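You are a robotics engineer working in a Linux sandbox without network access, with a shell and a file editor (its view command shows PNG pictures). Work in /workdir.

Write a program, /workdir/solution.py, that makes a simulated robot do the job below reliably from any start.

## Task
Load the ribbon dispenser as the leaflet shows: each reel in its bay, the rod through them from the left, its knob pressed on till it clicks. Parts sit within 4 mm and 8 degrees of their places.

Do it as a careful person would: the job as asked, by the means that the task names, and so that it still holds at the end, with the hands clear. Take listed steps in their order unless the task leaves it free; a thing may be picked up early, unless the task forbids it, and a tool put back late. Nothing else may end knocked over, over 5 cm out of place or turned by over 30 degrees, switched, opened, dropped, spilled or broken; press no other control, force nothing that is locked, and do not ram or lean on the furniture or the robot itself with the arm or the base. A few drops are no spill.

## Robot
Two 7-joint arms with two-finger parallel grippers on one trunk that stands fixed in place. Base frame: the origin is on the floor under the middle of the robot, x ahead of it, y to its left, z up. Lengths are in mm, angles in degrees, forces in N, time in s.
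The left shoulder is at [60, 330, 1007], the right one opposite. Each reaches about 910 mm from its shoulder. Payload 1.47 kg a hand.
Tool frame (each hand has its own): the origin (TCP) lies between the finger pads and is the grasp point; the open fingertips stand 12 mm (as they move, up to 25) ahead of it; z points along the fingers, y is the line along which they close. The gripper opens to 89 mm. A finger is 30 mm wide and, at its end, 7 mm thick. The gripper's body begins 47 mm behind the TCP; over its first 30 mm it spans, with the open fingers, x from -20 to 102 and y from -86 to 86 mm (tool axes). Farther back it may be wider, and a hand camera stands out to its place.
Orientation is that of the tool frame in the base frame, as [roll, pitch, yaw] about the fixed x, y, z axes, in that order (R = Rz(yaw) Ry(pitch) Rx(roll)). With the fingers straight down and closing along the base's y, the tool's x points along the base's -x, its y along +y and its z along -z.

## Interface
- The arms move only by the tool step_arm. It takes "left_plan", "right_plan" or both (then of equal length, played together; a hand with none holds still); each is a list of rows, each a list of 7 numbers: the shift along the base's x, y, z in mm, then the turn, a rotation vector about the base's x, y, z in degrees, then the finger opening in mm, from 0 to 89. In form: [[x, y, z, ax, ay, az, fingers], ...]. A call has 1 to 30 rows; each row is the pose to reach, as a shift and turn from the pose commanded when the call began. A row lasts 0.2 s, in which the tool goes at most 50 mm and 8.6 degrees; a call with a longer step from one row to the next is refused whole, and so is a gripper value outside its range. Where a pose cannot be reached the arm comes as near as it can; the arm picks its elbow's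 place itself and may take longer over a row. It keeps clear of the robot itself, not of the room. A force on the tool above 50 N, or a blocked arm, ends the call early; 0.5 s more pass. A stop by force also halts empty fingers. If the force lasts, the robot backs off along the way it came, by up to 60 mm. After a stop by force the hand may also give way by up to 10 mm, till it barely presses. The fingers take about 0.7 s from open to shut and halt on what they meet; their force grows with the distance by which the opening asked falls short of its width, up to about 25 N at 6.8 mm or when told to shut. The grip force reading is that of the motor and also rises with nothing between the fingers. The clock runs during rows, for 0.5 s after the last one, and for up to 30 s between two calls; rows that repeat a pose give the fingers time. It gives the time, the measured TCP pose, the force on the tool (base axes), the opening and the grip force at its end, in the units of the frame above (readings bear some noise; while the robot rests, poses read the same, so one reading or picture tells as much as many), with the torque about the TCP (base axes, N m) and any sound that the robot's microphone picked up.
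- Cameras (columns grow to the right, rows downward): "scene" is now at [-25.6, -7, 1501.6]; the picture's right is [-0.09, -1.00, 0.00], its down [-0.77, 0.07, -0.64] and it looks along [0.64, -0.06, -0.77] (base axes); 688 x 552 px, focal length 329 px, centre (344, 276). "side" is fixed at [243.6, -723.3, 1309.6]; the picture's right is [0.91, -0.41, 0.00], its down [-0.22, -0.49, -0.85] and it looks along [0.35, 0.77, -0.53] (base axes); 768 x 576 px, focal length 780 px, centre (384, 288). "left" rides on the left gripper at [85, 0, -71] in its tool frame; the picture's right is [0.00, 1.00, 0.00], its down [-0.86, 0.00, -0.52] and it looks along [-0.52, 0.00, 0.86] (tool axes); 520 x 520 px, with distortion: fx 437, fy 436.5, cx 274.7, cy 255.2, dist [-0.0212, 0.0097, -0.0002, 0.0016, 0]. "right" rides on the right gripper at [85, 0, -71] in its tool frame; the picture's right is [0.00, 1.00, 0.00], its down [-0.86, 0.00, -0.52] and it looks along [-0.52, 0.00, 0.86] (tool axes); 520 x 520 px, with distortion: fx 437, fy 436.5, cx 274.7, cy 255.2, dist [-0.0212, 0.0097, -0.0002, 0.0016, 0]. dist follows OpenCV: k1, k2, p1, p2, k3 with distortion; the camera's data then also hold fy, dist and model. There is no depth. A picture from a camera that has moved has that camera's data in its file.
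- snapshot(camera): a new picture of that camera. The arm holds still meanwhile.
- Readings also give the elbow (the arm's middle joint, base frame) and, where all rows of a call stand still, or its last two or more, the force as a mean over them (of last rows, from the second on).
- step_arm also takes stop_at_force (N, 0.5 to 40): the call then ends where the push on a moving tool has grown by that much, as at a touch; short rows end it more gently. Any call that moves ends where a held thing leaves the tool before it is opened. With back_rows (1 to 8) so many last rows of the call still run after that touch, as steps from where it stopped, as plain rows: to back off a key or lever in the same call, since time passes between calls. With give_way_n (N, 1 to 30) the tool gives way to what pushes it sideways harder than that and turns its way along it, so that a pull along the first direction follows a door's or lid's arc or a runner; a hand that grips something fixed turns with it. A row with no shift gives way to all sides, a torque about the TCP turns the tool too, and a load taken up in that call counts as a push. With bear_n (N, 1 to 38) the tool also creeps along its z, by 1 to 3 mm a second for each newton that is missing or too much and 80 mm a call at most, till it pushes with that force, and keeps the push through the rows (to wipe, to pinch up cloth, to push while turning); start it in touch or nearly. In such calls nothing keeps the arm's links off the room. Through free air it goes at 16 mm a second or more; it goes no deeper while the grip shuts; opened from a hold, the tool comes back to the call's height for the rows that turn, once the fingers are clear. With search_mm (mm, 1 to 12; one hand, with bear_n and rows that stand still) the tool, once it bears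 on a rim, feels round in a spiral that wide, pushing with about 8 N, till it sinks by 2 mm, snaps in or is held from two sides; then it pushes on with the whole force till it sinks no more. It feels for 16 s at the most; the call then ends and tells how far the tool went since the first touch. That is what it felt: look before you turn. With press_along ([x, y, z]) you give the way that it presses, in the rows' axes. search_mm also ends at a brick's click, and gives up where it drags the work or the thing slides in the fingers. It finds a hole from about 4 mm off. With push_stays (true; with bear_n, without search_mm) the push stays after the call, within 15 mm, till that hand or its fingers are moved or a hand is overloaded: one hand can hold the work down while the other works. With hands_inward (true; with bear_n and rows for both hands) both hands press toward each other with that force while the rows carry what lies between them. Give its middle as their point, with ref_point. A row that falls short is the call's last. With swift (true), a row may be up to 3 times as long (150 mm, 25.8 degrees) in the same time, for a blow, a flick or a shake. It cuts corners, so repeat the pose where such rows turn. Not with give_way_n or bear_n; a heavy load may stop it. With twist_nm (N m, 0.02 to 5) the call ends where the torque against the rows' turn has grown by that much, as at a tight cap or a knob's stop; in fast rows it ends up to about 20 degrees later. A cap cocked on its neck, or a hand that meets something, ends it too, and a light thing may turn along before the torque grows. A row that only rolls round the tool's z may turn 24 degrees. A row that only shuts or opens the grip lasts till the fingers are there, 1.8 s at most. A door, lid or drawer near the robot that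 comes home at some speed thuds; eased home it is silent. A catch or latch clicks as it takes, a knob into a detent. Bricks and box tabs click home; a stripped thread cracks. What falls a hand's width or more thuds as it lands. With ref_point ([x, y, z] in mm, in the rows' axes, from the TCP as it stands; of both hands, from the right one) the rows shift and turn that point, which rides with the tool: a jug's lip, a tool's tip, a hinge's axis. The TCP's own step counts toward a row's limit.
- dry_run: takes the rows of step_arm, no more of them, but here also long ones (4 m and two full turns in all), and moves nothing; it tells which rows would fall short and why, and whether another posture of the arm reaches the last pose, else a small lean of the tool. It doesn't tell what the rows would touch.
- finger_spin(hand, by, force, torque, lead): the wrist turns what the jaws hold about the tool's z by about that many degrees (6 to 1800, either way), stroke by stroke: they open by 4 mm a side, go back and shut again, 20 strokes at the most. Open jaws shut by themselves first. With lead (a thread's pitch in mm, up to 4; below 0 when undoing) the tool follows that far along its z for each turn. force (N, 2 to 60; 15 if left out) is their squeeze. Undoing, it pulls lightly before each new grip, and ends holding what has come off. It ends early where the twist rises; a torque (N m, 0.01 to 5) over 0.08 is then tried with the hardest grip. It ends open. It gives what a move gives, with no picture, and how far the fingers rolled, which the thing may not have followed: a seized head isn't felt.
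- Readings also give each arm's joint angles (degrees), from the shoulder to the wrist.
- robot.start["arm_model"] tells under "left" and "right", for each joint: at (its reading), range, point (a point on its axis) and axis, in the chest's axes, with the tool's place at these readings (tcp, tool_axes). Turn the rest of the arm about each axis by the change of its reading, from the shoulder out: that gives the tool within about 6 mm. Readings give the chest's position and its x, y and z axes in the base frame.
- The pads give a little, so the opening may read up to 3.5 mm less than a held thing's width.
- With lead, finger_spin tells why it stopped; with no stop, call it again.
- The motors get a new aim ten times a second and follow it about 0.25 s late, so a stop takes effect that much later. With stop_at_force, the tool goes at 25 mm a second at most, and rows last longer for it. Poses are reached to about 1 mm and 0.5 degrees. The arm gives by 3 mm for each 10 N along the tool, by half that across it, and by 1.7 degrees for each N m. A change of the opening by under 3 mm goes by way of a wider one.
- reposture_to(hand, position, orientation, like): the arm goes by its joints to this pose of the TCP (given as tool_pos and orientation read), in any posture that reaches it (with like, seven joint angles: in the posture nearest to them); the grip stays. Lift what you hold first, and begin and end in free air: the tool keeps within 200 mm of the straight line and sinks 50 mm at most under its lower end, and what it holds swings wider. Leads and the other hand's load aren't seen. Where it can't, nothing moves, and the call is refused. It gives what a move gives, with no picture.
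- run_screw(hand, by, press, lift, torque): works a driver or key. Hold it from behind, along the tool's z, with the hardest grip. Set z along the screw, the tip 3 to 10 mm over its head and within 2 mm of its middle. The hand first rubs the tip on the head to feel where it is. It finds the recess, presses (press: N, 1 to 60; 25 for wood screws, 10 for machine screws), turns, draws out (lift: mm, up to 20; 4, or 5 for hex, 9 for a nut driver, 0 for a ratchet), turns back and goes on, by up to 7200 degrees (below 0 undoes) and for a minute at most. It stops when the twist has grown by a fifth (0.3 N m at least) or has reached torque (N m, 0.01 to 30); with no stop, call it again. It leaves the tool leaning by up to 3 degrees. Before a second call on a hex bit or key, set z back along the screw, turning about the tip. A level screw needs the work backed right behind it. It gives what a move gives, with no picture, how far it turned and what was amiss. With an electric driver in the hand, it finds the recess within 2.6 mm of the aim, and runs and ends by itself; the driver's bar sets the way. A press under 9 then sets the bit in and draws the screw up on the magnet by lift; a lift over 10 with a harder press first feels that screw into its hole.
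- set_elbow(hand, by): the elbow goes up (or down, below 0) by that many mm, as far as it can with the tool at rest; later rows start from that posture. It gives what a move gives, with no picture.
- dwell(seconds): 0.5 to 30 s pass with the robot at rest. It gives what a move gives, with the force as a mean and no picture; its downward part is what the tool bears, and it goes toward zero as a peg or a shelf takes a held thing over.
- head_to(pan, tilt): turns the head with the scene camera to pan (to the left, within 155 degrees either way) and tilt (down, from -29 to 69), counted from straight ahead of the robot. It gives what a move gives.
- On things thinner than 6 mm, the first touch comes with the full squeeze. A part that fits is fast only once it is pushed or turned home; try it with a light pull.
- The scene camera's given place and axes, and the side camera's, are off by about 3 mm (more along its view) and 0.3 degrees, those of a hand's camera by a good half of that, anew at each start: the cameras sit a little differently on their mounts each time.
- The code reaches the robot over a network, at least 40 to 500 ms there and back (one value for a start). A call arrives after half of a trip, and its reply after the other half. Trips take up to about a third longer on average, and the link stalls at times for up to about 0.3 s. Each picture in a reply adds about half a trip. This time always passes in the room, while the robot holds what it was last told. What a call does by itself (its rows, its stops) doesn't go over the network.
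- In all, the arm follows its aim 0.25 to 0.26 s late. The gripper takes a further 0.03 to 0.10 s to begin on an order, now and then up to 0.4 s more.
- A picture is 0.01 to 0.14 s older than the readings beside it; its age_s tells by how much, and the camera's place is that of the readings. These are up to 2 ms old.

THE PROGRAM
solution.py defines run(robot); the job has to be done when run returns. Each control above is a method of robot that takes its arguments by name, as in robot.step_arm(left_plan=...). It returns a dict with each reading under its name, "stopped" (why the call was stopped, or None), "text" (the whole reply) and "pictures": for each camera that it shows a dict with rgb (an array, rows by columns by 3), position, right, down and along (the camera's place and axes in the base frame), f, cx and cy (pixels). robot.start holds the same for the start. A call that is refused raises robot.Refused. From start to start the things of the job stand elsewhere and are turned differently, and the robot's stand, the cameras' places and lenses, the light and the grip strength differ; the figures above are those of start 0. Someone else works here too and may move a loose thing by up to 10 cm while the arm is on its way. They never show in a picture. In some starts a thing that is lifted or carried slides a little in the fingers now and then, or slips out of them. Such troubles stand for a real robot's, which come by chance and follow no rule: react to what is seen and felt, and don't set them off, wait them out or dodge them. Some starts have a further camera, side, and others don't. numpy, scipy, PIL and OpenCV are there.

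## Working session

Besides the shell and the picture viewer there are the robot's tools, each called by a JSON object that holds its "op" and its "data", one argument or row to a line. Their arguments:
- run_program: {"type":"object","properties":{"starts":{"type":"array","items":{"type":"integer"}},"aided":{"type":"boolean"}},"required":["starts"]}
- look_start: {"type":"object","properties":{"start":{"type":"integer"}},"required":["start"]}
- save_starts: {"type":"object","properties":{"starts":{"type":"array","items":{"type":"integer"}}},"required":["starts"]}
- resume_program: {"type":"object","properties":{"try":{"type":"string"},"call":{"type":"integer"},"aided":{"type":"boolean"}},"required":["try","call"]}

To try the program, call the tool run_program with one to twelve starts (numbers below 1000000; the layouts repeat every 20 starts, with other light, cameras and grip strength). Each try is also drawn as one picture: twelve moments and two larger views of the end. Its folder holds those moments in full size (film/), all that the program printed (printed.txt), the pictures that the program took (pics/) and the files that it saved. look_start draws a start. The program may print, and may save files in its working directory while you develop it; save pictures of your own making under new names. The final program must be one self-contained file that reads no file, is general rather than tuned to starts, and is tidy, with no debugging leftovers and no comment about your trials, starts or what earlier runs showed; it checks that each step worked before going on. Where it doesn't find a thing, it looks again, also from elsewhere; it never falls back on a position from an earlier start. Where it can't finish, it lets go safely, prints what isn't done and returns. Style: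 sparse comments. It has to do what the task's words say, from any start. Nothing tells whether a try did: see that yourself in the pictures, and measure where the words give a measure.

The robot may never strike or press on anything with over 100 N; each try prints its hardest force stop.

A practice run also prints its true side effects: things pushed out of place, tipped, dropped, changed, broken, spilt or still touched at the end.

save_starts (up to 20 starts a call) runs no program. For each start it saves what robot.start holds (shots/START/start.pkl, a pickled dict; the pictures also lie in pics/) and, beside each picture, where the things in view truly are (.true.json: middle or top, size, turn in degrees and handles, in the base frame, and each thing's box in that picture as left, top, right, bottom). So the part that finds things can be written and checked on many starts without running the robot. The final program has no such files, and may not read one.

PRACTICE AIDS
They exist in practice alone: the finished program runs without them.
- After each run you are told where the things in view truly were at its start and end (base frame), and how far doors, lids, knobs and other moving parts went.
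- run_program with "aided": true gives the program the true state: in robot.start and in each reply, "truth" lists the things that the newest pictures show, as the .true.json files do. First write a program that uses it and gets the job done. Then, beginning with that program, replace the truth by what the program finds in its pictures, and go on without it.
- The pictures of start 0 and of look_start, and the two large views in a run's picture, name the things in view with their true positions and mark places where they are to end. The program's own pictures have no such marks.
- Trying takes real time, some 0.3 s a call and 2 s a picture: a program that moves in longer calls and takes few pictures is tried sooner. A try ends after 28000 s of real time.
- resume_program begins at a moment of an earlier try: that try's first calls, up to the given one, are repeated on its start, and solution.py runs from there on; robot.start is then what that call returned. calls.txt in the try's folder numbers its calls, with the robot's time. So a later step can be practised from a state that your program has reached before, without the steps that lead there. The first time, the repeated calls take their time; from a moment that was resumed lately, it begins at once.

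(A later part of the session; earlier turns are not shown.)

View /workdir/v/a.png

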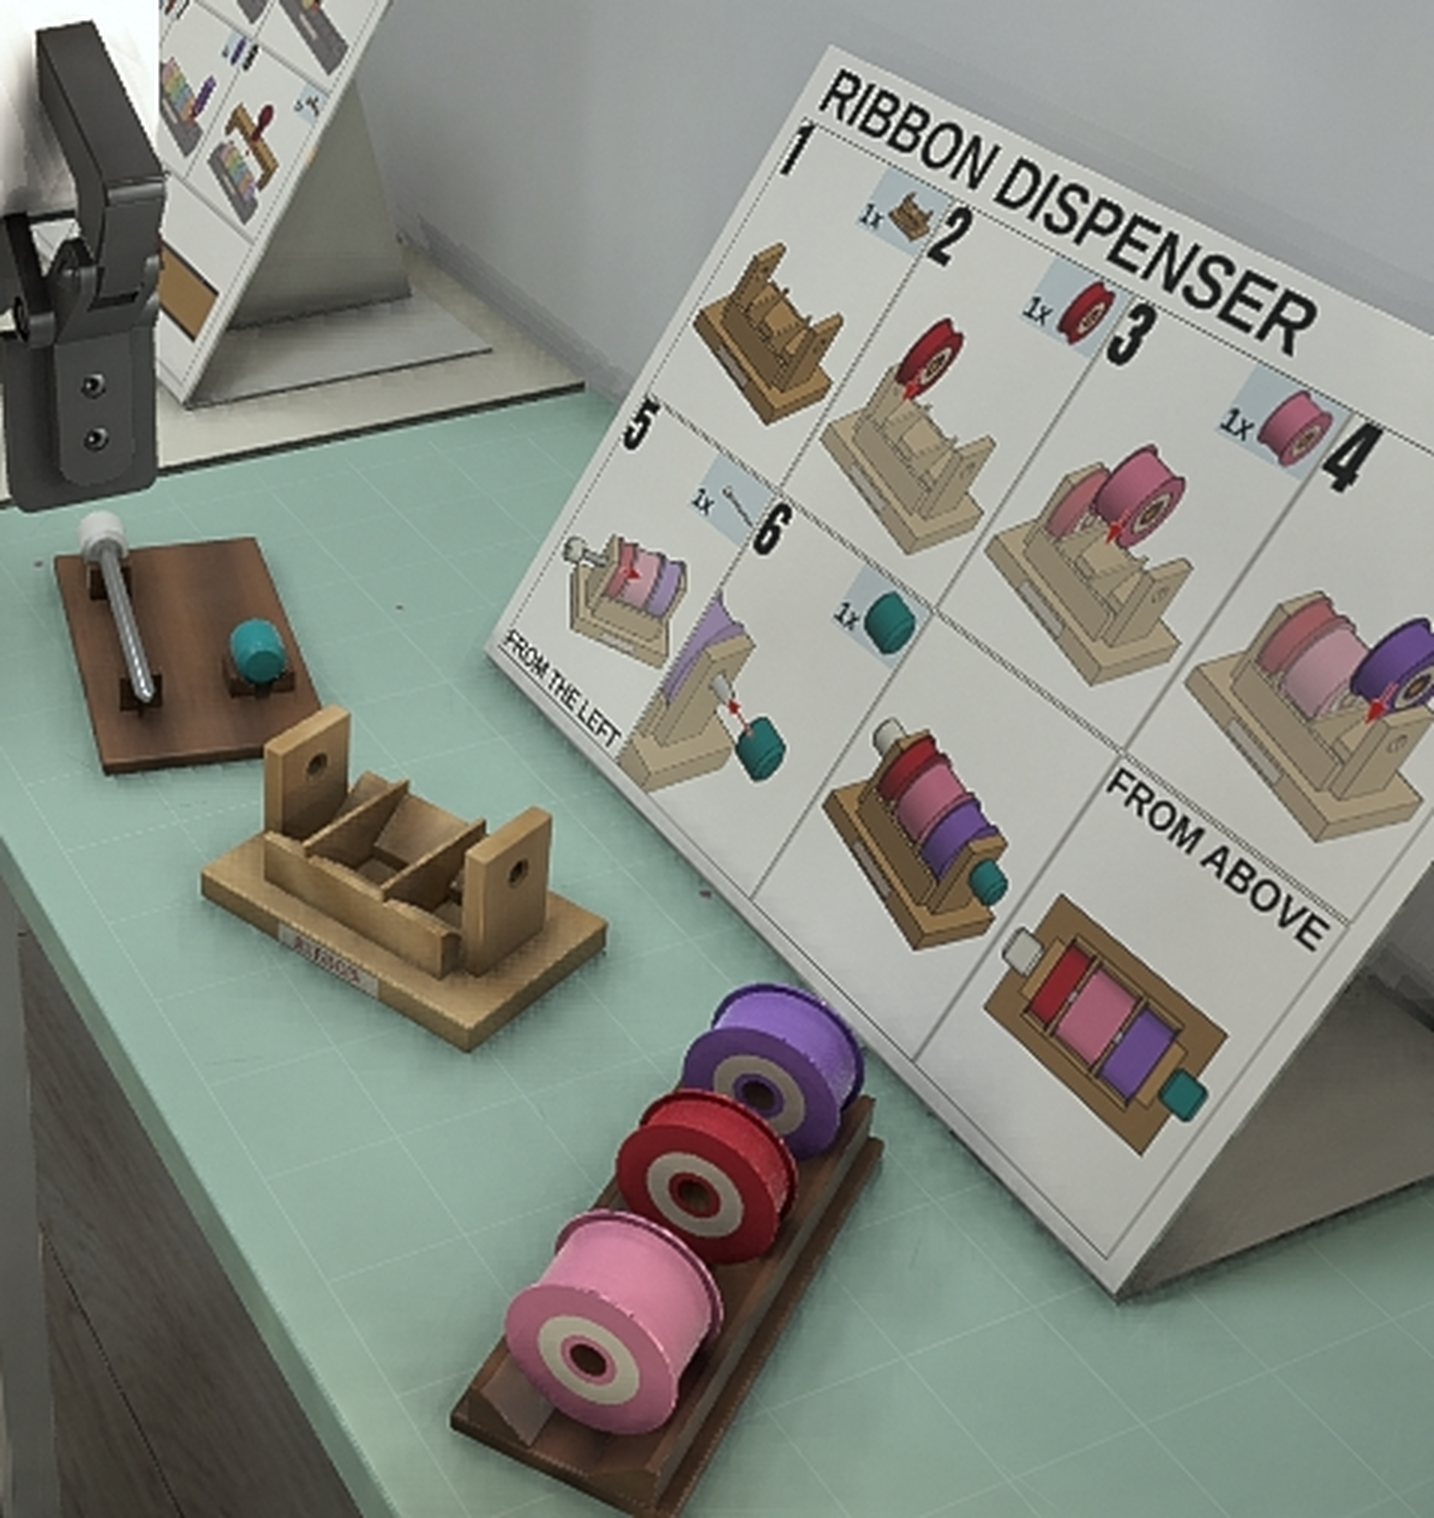

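View /workdir/v/si0.png

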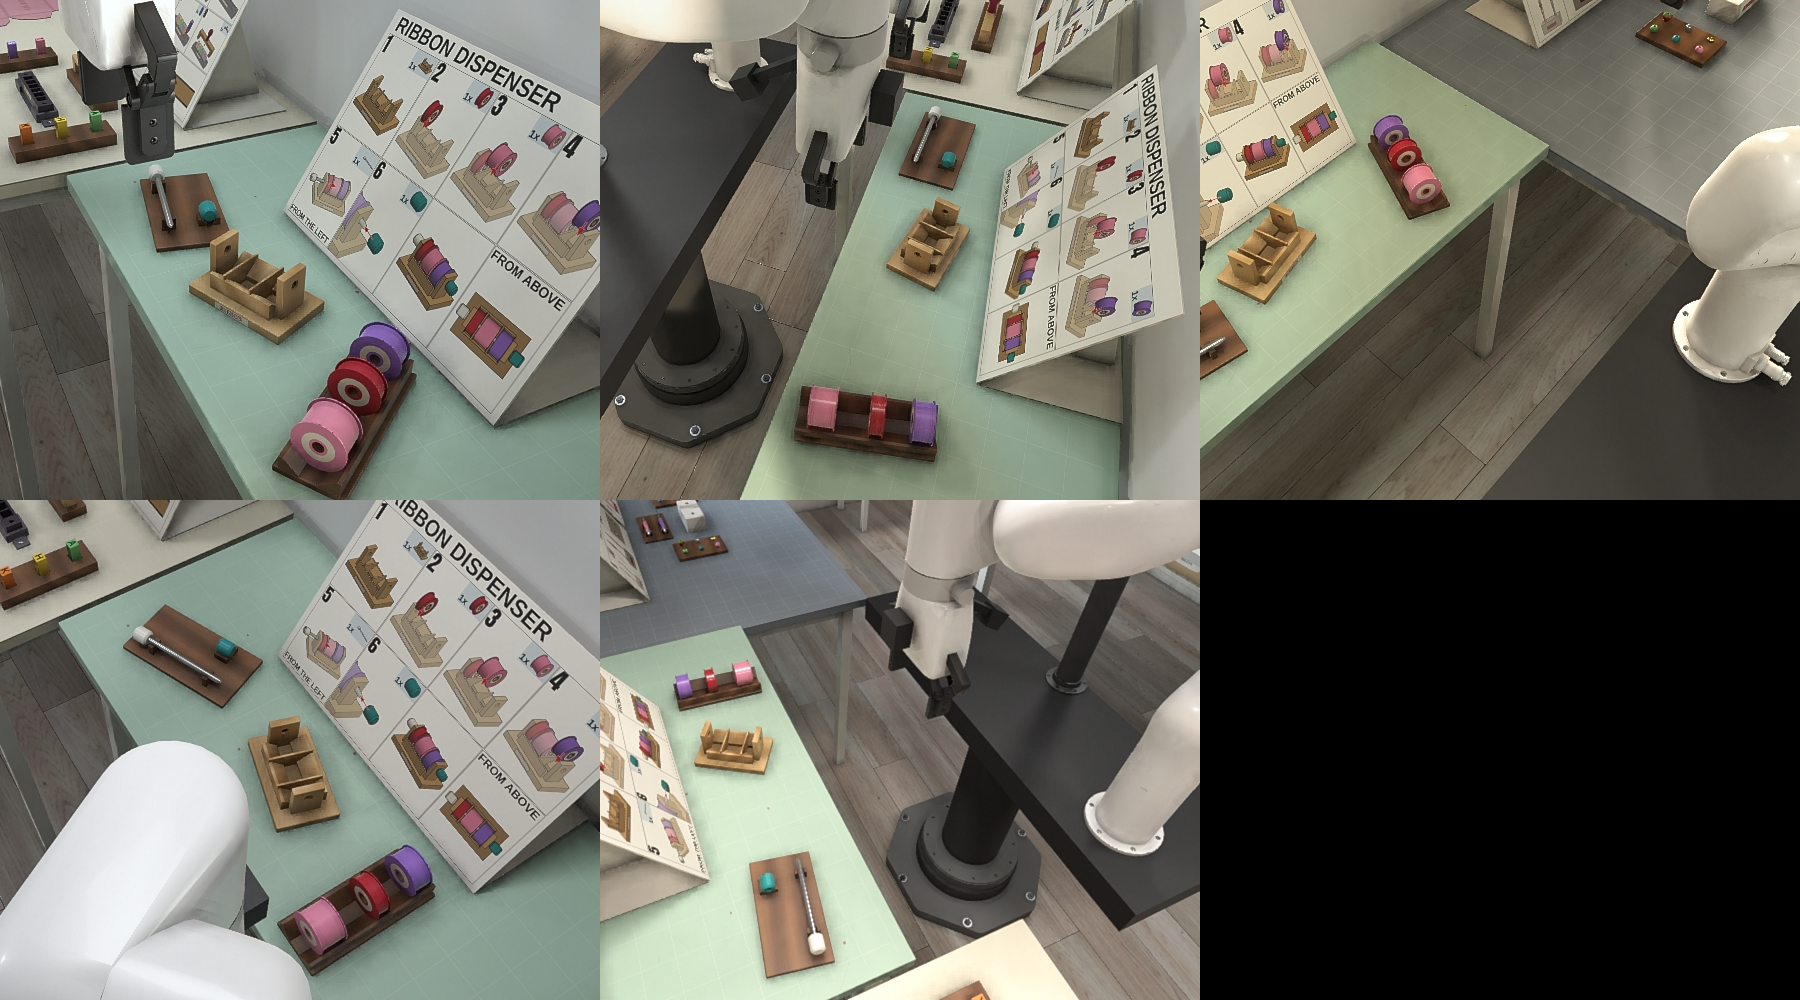

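View /workdir/v/si1.png

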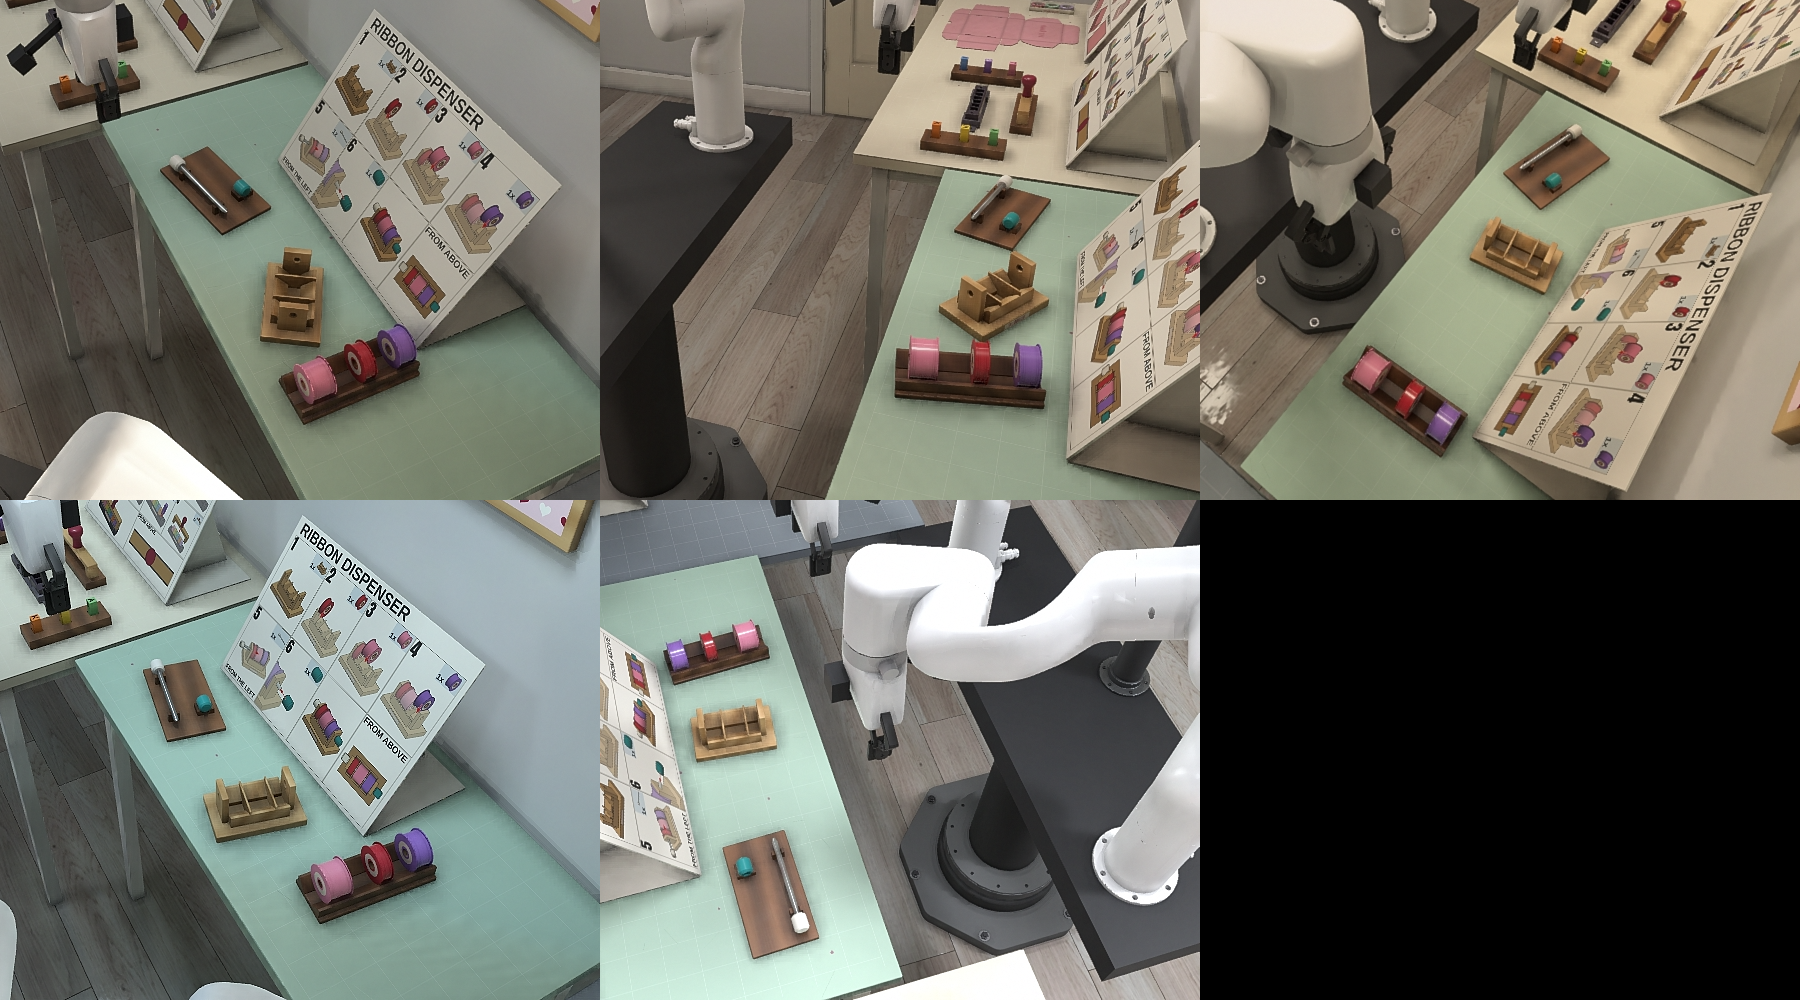

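{"op": "look_start", "data": {
  "start": 7
}}

```text
time_s: 0.0
left_tool_pos: [438.9, 146.7, 1037.3]
left_orientation: [180.0, 0.0, -180.0]
left_ft_force: [-0.2, -0.5, -0.4]
left_moment: [-0.02, -0.02, -0.03]
left_finger_gap: 89.1
left_gripper_force: 0.0
left_joint angles: [40.2, -11.6, -13.1, 117.3, -2.7, 73.9, -151.8]
left_elbow: [60.2, 343.9, 1302.6]
right_tool_pos: [399.5, -233.7, 1034.9]
right_orientation: [-180.0, 0.1, -180.0]
right_ft_force: [0.4, 0.3, -1.0]
right_moment: [-0.01, -0.02, 0.0]
right_finger_gap: 88.6
right_gripper_force: 0.2
right_joint angles: [76.4, -39.2, -45.5, 128.0, -27.1, 82.6, -138.1]
right_elbow: [61.1, -486.6, 1255.0]
chest position: [-0.0, 0.1, 1007.1]
chest axes: [[1.0, 0.0004, 0.0], [-0.0004, 1.0, 0.0], [0.0, 0.0, 1.0]]
head pan, tilt: [-5.6, 47.1]
pictures: runs/002_start7/pics/000_scene.png, runs/002_start7/pics/000_right.png, runs/002_start7/pics/000_left.png, runs/002_start7/pics/000_side.png
```

View /workdir/runs/002_start7/pics/000_side.png

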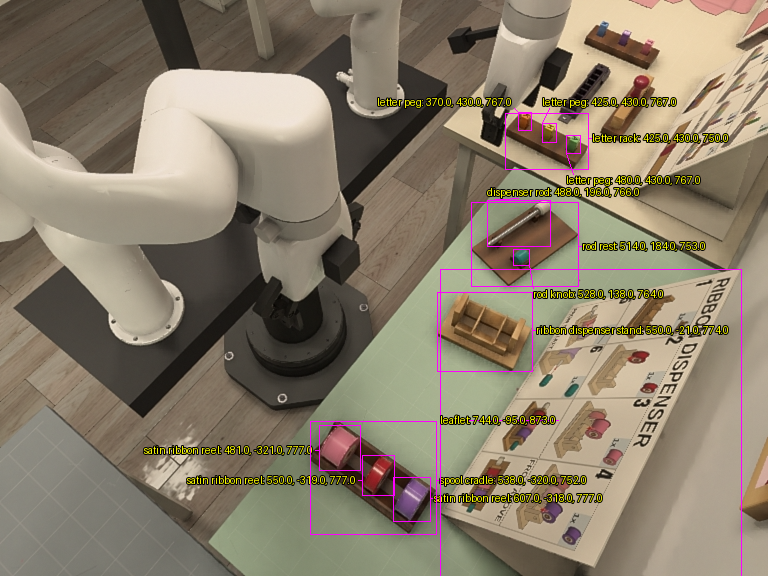

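```bash
cd /workdir; python3 - <<'E'
import json,glob
for s in range(20):
    seen=set()
    for f in glob.glob(f'shots/{s}/pics/*.true.json'):
        for t in json.load(open(f))['things']:
            if t['name']=='leaflet' and s not in seen:
                seen.add(s);print(s,t)
            if set(t)-{'name','centre','size','yaw','tilt','foot_top_z','box'}: print(t)
E
```

```text
1 {'name': 'leaflet', 'centre': [734.0, 26.0, 873.0], 'size': [420.0, 193.0, 265.0], 'yaw': -87.0, 'tilt': 0, 'foot_top_z': [740.0, 1005.0], 'box': [544, 140, 753, 501]}
7 {'name': 'leaflet', 'centre': [744.0, -95.0, 873.0], 'size': [420.0, 193.0, 265.0], 'yaw': -90.0, 'tilt': 0, 'foot_top_z': [740.0, 1005.0], 'box': [440, 269, 741, 576]}
9 {'name': 'leaflet', 'centre': [794.0, -45.0, 873.0], 'size': [420.0, 193.0, 265.0], 'yaw': -90.0, 'tilt': 0, 'foot_top_z': [740.0, 1005.0], 'box': [94, 155, 270, 486]}
12 {'name': 'leaflet', 'centre': [845.0, -159.0, 873.0], 'size': [420.0, 193.0, 265.0], 'yaw': -90.0, 'tilt': 0, 'foot_top_z': [740.0, 1005.0], 'box': [22, 111, 230, 481]}
15 {'name': 'leaflet', 'centre': [794.0, -95.0, 873.0], 'size': [420.0, 193.0, 265.0], 'yaw': -90.0, 'tilt': 0, 'foot_top_z': [740.0, 1005.0], 'box': [468, 32, 768, 455]}
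17 {'name': 'leaflet', 'centre': [794.0, -95.0, 873.0], 'size': [420.0, 193.0, 265.0], 'yaw': -90.0, 'tilt': 0, 'foot_top_z': [740.0, 1005.0], 'box': [478, 129, 674, 447]}
```

```bash
cd /workdir; mkdir -p dev; cat > dev/base.py <<'E'
import numpy as np, pickle, cv2
from scipy.spatial.transform import Rotation as Rot

def rz(a): return Rot.from_euler('z', a, degrees=True).as_matrix()
def rot(axis, a): return Rot.from_rotvec(np.asarray(axis, float) * np.radians(a)).as_matrix()
DOWN = np.diag([-1., 1, -1])
def tool(yaw, pitch=0):
    return rz(yaw) @ rot([0, 1, 0], pitch) @ DOWN

class Bot:
    def __init__(s, robot):
        s.r = robot; s.last = robot.start; s.n = 0
        s.gap = {'left': 89., 'right': 89.}
        s.truth = robot.start.get('truth')
    def pose(s, h):
        return np.array(s.last[h + '_tool_pos']), Rot.from_euler('xyz', s.last[h + '_orientation'], degrees=True).as_matrix()
    def rows(s, h, p, R, gap, v=40, w=8):
        p0, R0 = s.pose(h)
        d = np.asarray(p, float) - p0
        rv = np.degrees(Rot.from_matrix(R @ R0.T).as_rotvec())
        n = int(max(1, np.ceil(np.linalg.norm(d) / v), np.ceil(np.linalg.norm(rv) / w)))
        n = min(n, 30)
        return [[*(d * i / n), *(rv * i / n), gap] for i in range(1, n + 1)]
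    def move(s, h, p=None, R=None, gap=None, v=40, w=8, hold=0, **kw):
        p0, R0 = s.pose(h)
        p = p0 if p is None else p
        R = R0 if R is None else R
        if gap is not None: s.gap[h] = gap
        rows = s.rows(h, p, R, s.gap[h], v, w)
        rows = (rows + [rows[-1]] * hold)[:30]
        s.last = s.r.step_arm(**{h + '_plan': [[float(x) for x in r] for r in rows]}, **kw)
        p1, R1 = s.pose(h)
        print(h, 'to', np.round(p, 1), 'err', np.round(p1 - p, 1), np.round(np.degrees(Rot.from_matrix(R1 @ R.T).as_rotvec()), 1),
              'F', s.last[h + '_ft_force'], 'gap', s.last[h + '_finger_gap'], s.last[h + '_gripper_force'], 'J', s.last[h + '_joint angles'], s.last['stopped'], list(s.last.get('pictures', {})))
        return s.last
    def snap(s, cam, name):
        r = s.r.snapshot(camera=cam)
        p = r['pictures'][cam]
        pickle.dump({'pic': p, 'truth': r.get('truth'), 'read': {k: v for k, v in r.items() if k not in ('pictures', 'truth')}}, open(f'{name}.pkl', 'wb'))
        return r
    def view(s, h, target, R, dist, name):
        cam = np.array([85., 0, -71]); al = np.array([-0.5174, 0, 0.8557])
        p = np.asarray(target) - R @ (cam + al * dist)
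        s.move(h, p, R)
        return s.snap(h, name)
E
cat dev/base.py > solution.py; cat >> solution.py <<'E'

def run(robot):
    b = Bot(robot)
    T = {}
    for t in b.truth: T.setdefault(t['name'], []).append(t)
    st = T['ribbon dispenser stand'][0]; c = np.array(st['centre'])
    kn = np.array(T['rod knob'][0]['centre']); rod = np.array(T['dispenser rod'][0]['centre'])
    b.move('right', [385, -400, 1050])
    r = b.view('left', (kn + rod) / 2, tool(0, 20), 260, 'rest_top')
    print(r['text'])
    print(b.last['text'])
    b.view('left', rod, tool(0), 200, 'rod_front')
    b.view('left', kn, tool(0), 190, 'knob_front')
    b.move('left', b.pose('left')[0] + [0, 0, 40])
    b.view('left', kn, tool(-80), 190, 'knob_left')
    b.view('left', kn, tool(-80, -20), 230, 'knob_left2')
    b.move('left', b.pose('left')[0] + [0, 0, 40])
    b.view('left', c, tool(-67), 230, 'stand_left')
    b.view('left', c, tool(-20), 230, 'stand_fl')
    b.move('left', [450, 350, 1000], tool(0))
    b.view('right', c, tool(23, 25), 230, 'stand_top')
    b.view('right', c, tool(23), 220, 'stand_front')
    b.view('right', c, tool(23, -25), 250, 'stand_front2')
    b.move('right', b.pose('right')[0] + [0, 0, 40])
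    b.view('right', c, tool(70), 230, 'stand_fr')
    b.view('right', c, tool(113), 230, 'stand_right')
    b.view('right', kn, tool(80), 220, 'knob_right')
    cr = np.array(T['spool cradle'][0]['centre']) + [0, 0, 25]
    b.view('right', cr, tool(34), 250, 'cradle_front')
    b.view('right', cr, tool(34, 25), 260, 'cradle_top')
    b.view('right', cr, tool(124), 250, 'cradle_side')
E
```

```text
(no output)
```

{"op": "run_program", "data": {
  "starts": [0],
  "aided": true
}}

```text
start 0: the program ran to its end; ended at 42 s after 37 calls; force stops 0; side effects: none; picture: runs/003_start0/film.png
truly, at the start (base frame, mm): ribbon dispenser stand middle [578.0, -90.0, 774.0], turned -67.0 degrees; satin ribbon reel middle [588.0, -284.0, 777.0], turned -146.0 degrees; satin ribbon reel middle [531.0, -323.0, 777.0], turned -146.0 degrees; satin ribbon reel middle [635.0, -252.0, 777.0], turned -146.0 degrees; dispenser rod middle [549.0, 133.0, 766.0], turned -70.0 degrees; rod knob middle [592.0, 78.0, 764.0], turned 75.0 degrees; rod rest middle [575.0, 123.0, 753.0], turned -103.0 degrees; spool cradle middle [578.0, -291.0, 752.0], turned 34.0 degrees; letter peg middle [475.0, 380.0, 767.0], turned -90.0 degrees; letter peg middle [420.0, 380.0, 767.0], turned -90.0 degrees; letter peg middle [530.0, 380.0, 767.0], turned -90.0 degrees; letter rack middle [475.0, 380.0, 750.0], turned -90.0 degrees
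truly, at the end (base frame, mm): ribbon dispenser stand middle [578.0, -90.0, 774.0], turned -67.0 degrees; satin ribbon reel middle [588.0, -284.0, 777.0], turned -146.0 degrees; satin ribbon reel middle [531.0, -323.0, 777.0], turned -146.0 degrees; satin ribbon reel middle [635.0, -252.0, 777.0], turned -146.0 degrees; dispenser rod middle [549.0, 133.0, 766.0], turned -70.0 degrees; rod knob middle [592.0, 78.0, 764.0], turned 75.0 degrees; spool cradle middle [578.0, -291.0, 752.0], turned 34.0 degrees; letter peg middle [475.0, 380.0, 767.0], turned -90.0 degrees; letter peg middle [420.0, 380.0, 767.0], turned -90.0 degrees; letter peg middle [530.0, 380.0, 767.0], turned -90.0 degrees; letter rack middle [475.0, 380.0, 750.0], turned -90.0 degrees; leaflet middle [794.0, -145.0, 873.0], turned -90.0 degrees; peg holder middle [475.0, 565.0, 758.0], turned -90.0 degrees; stamp handle middle [575.0, 565.0, 790.0], turned -90.0 degrees; handle rest middle [575.0, 565.0, 749.0], turned -90.0 degrees; rod rest middle [575.0, 123.0, 753.0], turned -103.0 degrees
1.3, 0.2] gap 89.0 0.1 J [-28.5, 88.4, 104.1, 92.3, -87.7, 103.6, -175.3] None []
left to [579.  151.8 870.6] err [  8.  -63.3  -3. ] [18.7  7.  20.1] F [-0.3, 0.4, 0.3] gap 89.0 0.1 J [-28.1, 88.9, 104.7, 92.3, -88.3, 104.5, -175.1] None []
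left to [587.   88.5 907.6] err [-0.4 -3.5 -0.1] [0. 0. 0.] F [-0.6, 0.4, 0.7] gap 89.0 0.1 J [-24.3, 90.5, 112.5, 89.0, -90.9, 112.4, -175.2] None []
left to [564.7 -58.7 899.8] err [14.2 84.8  6.1] [0.4 0.1 4.3] F [0.8, -0.8, -0.1] gap 89.0 0.1 J [-16.5, 85.6, 107.5, 82.8, -87.8, 108.3, -175.4] None []
left to [546.  -78.4 899.8] err [ 0.8 -2.3 -0.5] [-0.1 -0.4 -0. ] F [0.2, -0.7, 0.3] gap 89.0 0.0 J [-0.8, 84.0, 104.7, 72.6, -88.9, 105.6, -127.4] None []
left to [ 450  350 1000] err [-1.8  0.2 -1.6] [-0.5  0.1  0.1] F [-0.4, -0.8, 0.0] gap 89.0 0.1 J [-68.7, 94.7, 131.0, 120.5, -70.4, 126.9, -123.1] None []
right to [598.6 -81.3 902.4] err [-10.5 -19.8   7.7] [ 0.1 -1.5 -1.3] F [-0.5, 1.2, 0.7] gap 88.5 0.1 J [175.0, -71.3, -96.3, 49.7, -61.7, 119.0, -153.6] None []
right to [ 551.5 -101.3  891.3] err [0.4 3.2 0.9] [ 0.2  0.3 -0.1] F [0.1, -0.5, -0.2] gap 88.5 0.0 J [144.1, -70.7, -85.4, 100.5, -69.8, 90.8, -137.4] None []
right to [ 485.4 -129.3  884.8] err [-0.7 -0.9  0.7] [-0.2 -0.4  0.1] F [-0.1, 0.6, 0.5] gap 88.5 0.1 J [115.6, -75.1, -78.4, 140.2, -93.1, 71.6, -122.4] None []
right to [ 484.7 -130.2  925.5] err [-0.4  0.7  0.6] [0.  0.1 0. ] F [-0.8, 1.0, -0.1] gap 88.5 0.1 J [115.6, -73.9, -72.2, 138.0, -86.9, 74.8, -124.3] None []
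right to [ 566.4 -122.   899.8] err [-13.2  -3.5   3.4] [ 2.7 -2.6 -7.1] F [-0.5, 0.6, 0.1] gap 88.5 0.0 J [142.7, -93.5, -67.4, 105.5, -89.0, 109.3, -175.4] None []
right to [ 591.3 -121.3  899.8] err [-37.9  -4.2   3.2] [  3.6  -1.5 -50.1] F [-0.2, 0.2, 0.3] gap 88.5 0.2 J [142.7, -93.5, -67.4, 105.4, -89.0, 109.3, -175.4] None []
right to [587.   49.6 881.3] err [ -32.3 -163.5   20. ] [  3.   -2.2 -16.7] F [0.2, 0.3, 0.3] gap 88.5 0.0 J [145.7, -96.0, -65.6, 104.2, -91.7, 111.6, -175.3] None []
right to [ 541.2 -315.8  919.9] err [ 1.3  1.7 -0.2] [-0.2  0.1  0. ] F [0.5, 0.6, -1.0] gap 88.5 0.2 J [121.9, -98.5, -60.4, 111.4, -87.3, 120.8, -162.3] None []
right to [ 593.9 -280.3  935.2] err [-0.9 -0.8  1.4] [ 0.3 -0.   0.1] F [0.3, -0.5, 0.0] gap 88.5 0.1 J [151.7, -80.5, -72.1, 67.1, -83.7, 134.7, -171.2] None []
right to [ 602.8 -327.8  919.9] err [-10.1  45.3  15.3] [-25.6   4.7 -83.7] F [0.7, 0.5, -0.5] gap 88.5 0.0 J [151.7, -85.1, -65.6, 70.3, -90.6, 138.2, -174.9] None []
```

```bash
cd /workdir; ls runs/003_start0 runs/003_start0/*/ | head -80; head -60 runs/003_start0/printed.txt; head -20 runs/003_start0/calls.txt
```

```text
runs/003_start0:
calls.txt
cradle_front.pkl
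cradle_side.pkl
cradle_top.pkl
film
film.png
knob_front.pkl
knob_left.pkl
knob_left2.pkl
knob_right.pkl
pics
printed.txt
rest_top.pkl
rod_front.pkl
solution.py
stand_fl.pkl
stand_fr.pkl
stand_front.pkl
stand_front2.pkl
stand_left.pkl
stand_right.pkl
stand_top.pkl

runs/003_start0/film/:
00_0s.png
01_5s.png
02_5s.png
03_11s.png
04_18s.png
05_18s.png
06_25s.png
07_25s.png
08_32s.png
09_40s.png
10_40s.png
11_42s.png

runs/003_start0/pics/:
000_left.json
000_left.png
000_right.json
000_right.png
000_scene.json
000_scene.png
000_side.json
000_side.png
003_left.json
003_left.png
006_left.json
006_left.png
008_left.json
008_left.png
012_left.json
012_left.png
014_left.json
014_left.png
017_left.json
017_left.png
020_left.json
020_left.png
024_right.json
024_right.png
026_right.json
026_right.png
028_right.json
028_right.png
032_right.json
032_right.png
034_right.json
034_right.png
036_right.json
036_right.png
038_right.json
038_right.png
041_right.json
041_right.png
043_right.json
043_right.png
right to [ 385 -400 1050] err [-0.4  0.3 -0.2] [0. 0. 0.] F [0.7, 0.4, -0.7] gap 88.5 0.1 J [64.2, -55.6, -48.1, 127.0, -38.1, 95.8, -152.6] None []
left to [575.8 105.5 924.3] err [-0.5  3.   2.1] [-0.4  0.  -0.2] F [-0.3, -0.7, 1.1] gap 89.0 0.0 J [20.2, 36.6, -0.2, 70.7, 7.1, 91.4, -161.1] None []
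taken
time_s: 3.8
left_tool_pos: [575.3, 108.5, 926.4]
left_orientation: [-179.6, -20.0, 179.7]
left_ft_force: [-0.3, -0.7, 1.1]
left_moment: [0.02, -0.03, 0.0]
left_finger_gap: 89.0
left_gripper_force: 0.0
left_joint angles: [20.2, 36.6, -0.2, 70.7, 7.1, 91.4, -161.1]
left_elbow: [267.0, 252.4, 1211.1]
right_tool_pos: [384.4, -399.7, 1049.9]
right_orientation: [180.0, 0.1, -179.9]
right_ft_force: [0.3, -0.7, -0.2]
right_moment: [0.02, -0.01, 0.01]
right_finger_gap: 88.5
right_gripper_force: 0.0
right_joint angles: [64.1, -55.7, -48.0, 127.1, -38.1, 95.7, -152.5]
right_elbow: [0.1, -547.7, 1201.0]
left joints allow a turn about the tool's z of: [20.0, -360.0]
chest position: [-0.1, -0.1, 1007.1]
chest axes: [[1.0, 0.0, 0.0002], [0.0, 1.0, 0.0], [-0.0002, 0.0, 1.0]]
head pan, tilt: [-5.3, 50.4]
left to [530.5 133.  866.1] err [ 1.2 -3.5 -2. ] [0.5 0.  0.1] F [0.3, 0.2, 0.0] gap 89.0 0.0 J [24.5, 15.2, -1.4, 115.5, -0.1, 49.5, -156.7] None []
left to [578.7  78.  855.6] err [-0.3  0.1 -1.3] [-0.2  0.2  0.1] F [0.0, -0.4, 0.3] gap 89.0 0.0 J [25.6, 27.0, 0.3, 99.8, 0.2, 53.2, -154.2] None []
left to [578.4  78.1 894.3] err [-1.7  1.3 -2.2] [-0.1 -0.2  0. ] F [0.0, -0.2, 0.2] gap 89.0 0.1 J [25.1, 23.8, 0.7, 98.1, 0.0, 58.0, -154.2] None []
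left to [589.7  91.1 855.6] err [-1.3 -1.1 11.9] [-0.4  0.  20.5] F [0.1, -1.3, 0.2] gap 89.0 0.1 J [-28.5, 88.4, 104.1, 92.3, -87.7, 103.6, -175.3] None []
left to [579.  151.8 870.6] err [  8.  -63.3  -3. ] [18.7  7.  20.1] F [-0.3, 0.4, 0.3] gap 89.0 0.1 J [-28.1, 88.9, 104.7, 92.3, -88.3, 104.5, -175.1] None []
left to [587.   88.5 907.6] err [-0.4 -3.5 -0.1] [0. 0. 0.] F [-0.6, 0.4, 0.7] gap 89.0 0.1 J [-24.3, 90.5, 112.5, 89.0, -90.9, 112.4, -175.2] None []
left to [564.7 -58.7 899.8] err [14.2 84.8  6.1] [0.4 0.1 4.3] F [0.8, -0.8, -0.1] gap 89.0 0.1 J [-16.5, 85.6, 107.5, 82.8, -87.8, 108.3, -175.4] None []
left to [546.  -78.4 899.8] err [ 0.8 -2.3 -0.5] [-0.1 -0.4 -0. ] F [0.2, -0.7, 0.3] gap 89.0 0.0 J [-0.8, 84.0, 104.7, 72.6, -88.9, 105.6, -127.4] None []
left to [ 450  350 1000] err [-1.8  0.2 -1.6] [-0.5  0.1  0.1] F [-0.4, -0.8, 0.0] gap 89.0 0.1 J [-68.7, 94.7, 131.0, 120.5, -70.4, 126.9, -123.1] None []
right to [598.6 -81.3 902.4] err [-10.5 -19.8   7.7] [ 0.1 -1.5 -1.3] F [-0.5, 1.2, 0.7] gap 88.5 0.1 J [175.0, -71.3, -96.3, 49.7, -61.7, 119.0, -153.6] None []
right to [ 551.5 -101.3  891.3] err [0.4 3.2 0.9] [ 0.2  0.3 -0.1] F [0.1, -0.5, -0.2] gap 88.5 0.0 J [144.1, -70.7, -85.4, 100.5, -69.8, 90.8, -137.4] None []
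right to [ 485.4 -129.3  884.8] err [-0.7 -0.9  0.7] [-0.2 -0.4  0.1] F [-0.1, 0.6, 0.5] gap 88.5 0.1 J [115.6, -75.1, -78.4, 140.2, -93.1, 71.6, -122.4] None []
right to [ 484.7 -130.2  925.5] err [-0.4  0.7  0.6] [0.  0.1 0. ] F [-0.8, 1.0, -0.1] gap 88.5 0.1 J [115.6, -73.9, -72.2, 138.0, -86.9, 74.8, -124.3] None []
right to [ 566.4 -122.   899.8] err [-13.2  -3.5   3.4] [ 2.7 -2.6 -7.1] F [-0.5, 0.6, 0.1] gap 88.5 0.0 J [142.7, -93.5, -67.4, 105.5, -89.0, 109.3, -175.4] None []
right to [ 591.3 -121.3  899.8] err [-37.9  -4.2   3.2] [  3.6  -1.5 -50.1] F [-0.2, 0.2, 0.3] gap 88.5 0.2 J [142.7, -93.5, -67.4, 105.4, -89.0, 109.3, -175.4] None []
right to [587.   49.6 881.3] err [ -32.3 -163.5   20. ] [  3.   -2.2 -16.7] F [0.2, 0.3, 0.3] gap 88.5 0.0 J [145.7, -96.0, -65.6, 104.2, -91.7, 111.6, -175.3] None []
right to [ 541.2 -315.8  919.9] err [ 1.3  1.7 -0.2] [-0.2  0.1  0. ] F [0.5, 0.6, -1.0] gap 88.5 0.2 J [121.9, -98.5, -60.4, 111.4, -87.3, 120.8, -162.3] None []
right to [ 593.9 -280.3  935.2] err [-0.9 -0.8  1.4] [ 0.3 -0.   0.1] F [0.3, -0.5, 0.0] gap 88.5 0.1 J [151.7, -80.5, -72.1, 67.1, -83.7, 134.7, -171.2] None []
right to [ 602.8 -327.8  919.9] err [-10.1  45.3  15.3] [-25.6   4.7 -83.7] F [0.7, 0.5, -0.5] gap 88.5 0.0 J [151.7, -85.1, -65.6, 70.3, -90.6, 138.2, -174.9] None []
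1 2.2 s step_arm
2 3.8 s step_arm
3 4.0 s snapshot
4 5.3 s step_arm
5 5.4 s snapshot
6 6.6 s step_arm
7 6.7 s snapshot
8 8.4 s step_arm
9 10.8 s step_arm
10 10.9 s snapshot
11 12.6 s step_arm
12 12.8 s snapshot
13 13.8 s step_arm
14 14.8 s step_arm
15 15.0 s snapshot
16 17.7 s step_arm
17 17.8 s snapshot
18 20.9 s step_arm
19 24.6 s step_arm
20 24.7 s snapshot
```

View /workdir/runs/003_start0/film.png

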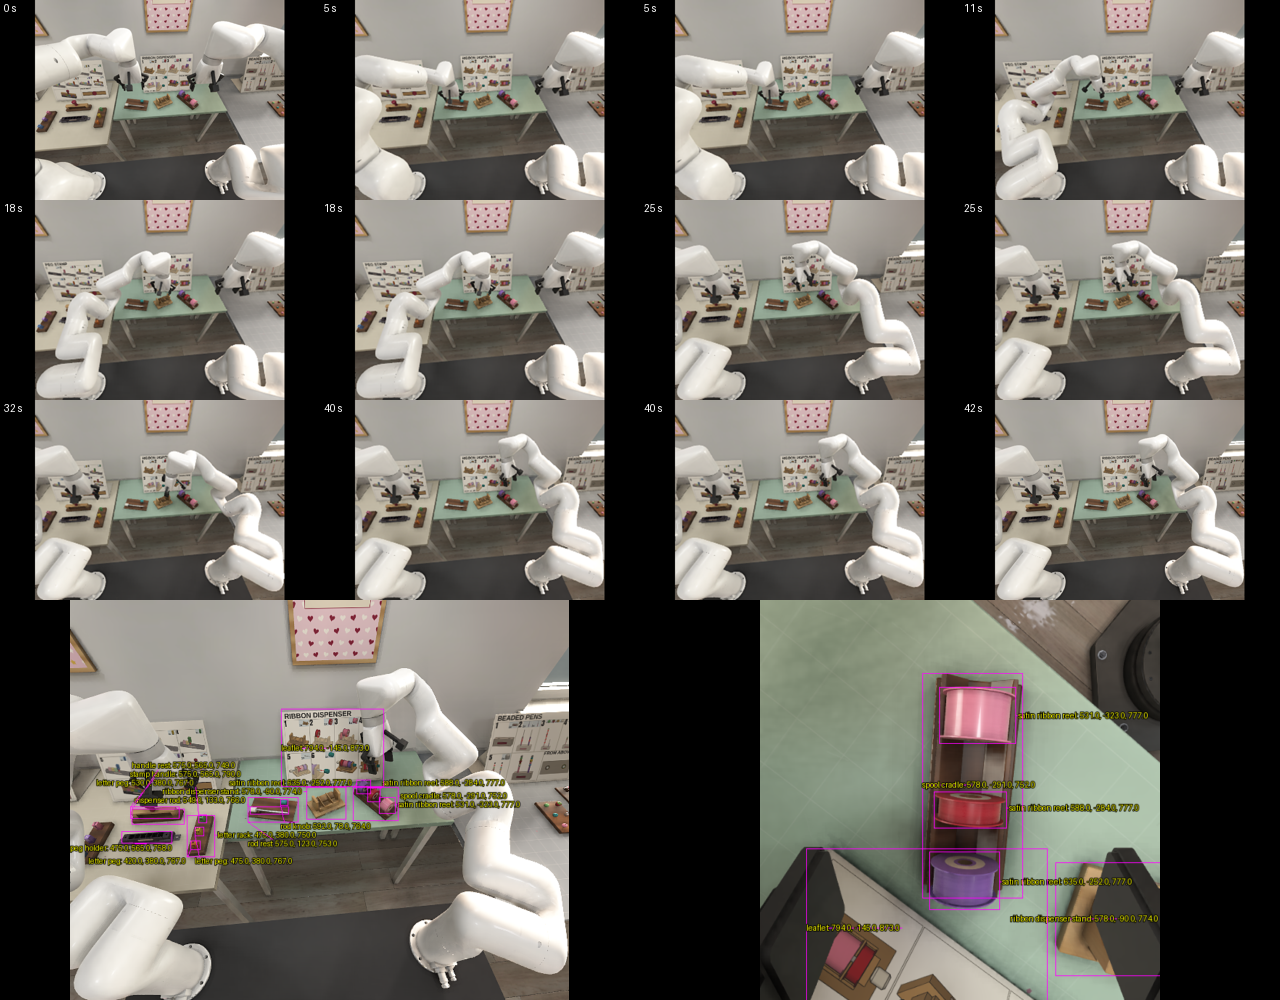

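```bash
cd /workdir; cat > dev/u.py <<'E'
import pickle,numpy as np,cv2
from PIL import Image
def load(p): return pickle.load(open(p,'rb'))
def sheet(ims,out,cols=3,scale=1,flip=False):
    ims=[cv2.resize(np.ascontiguousarray(i[::-1,::-1] if flip else i),None,fx=scale,fy=scale,interpolation=cv2.INTER_CUBIC) for i in ims]
    h=max(i.shape[0] for i in ims);w=max(i.shape[1] for i in ims)
    rows=(len(ims)+cols-1)//cols
    S=np.zeros((h*rows,w*cols,3),np.uint8)
    for k,i in enumerate(ims): S[h*(k//cols):h*(k//cols)+i.shape[0],w*(k%cols):w*(k%cols)+i.shape[1]]=i
    Image.fromarray(S).save(out)
E
python3 - <<'E'
import sys; sys.path.insert(0,'dev')
from u import *
d='runs/003_start0/'
sheet([load(d+n+'.pkl')['pic']['rgb'][60:400,90:460] for n in 'stand_top stand_front stand_front2 stand_fl stand_fr stand_right'.split()],'v/a.png',3,1.7,True)
sheet([load(d+n+'.pkl')['pic']['rgb'][60:400,40:500] for n in 'rest_top rod_front knob_front knob_left cradle_front cradle_top'.split()],'v/b.png',3,1.4,True)
E
```

```text
(no output)
```

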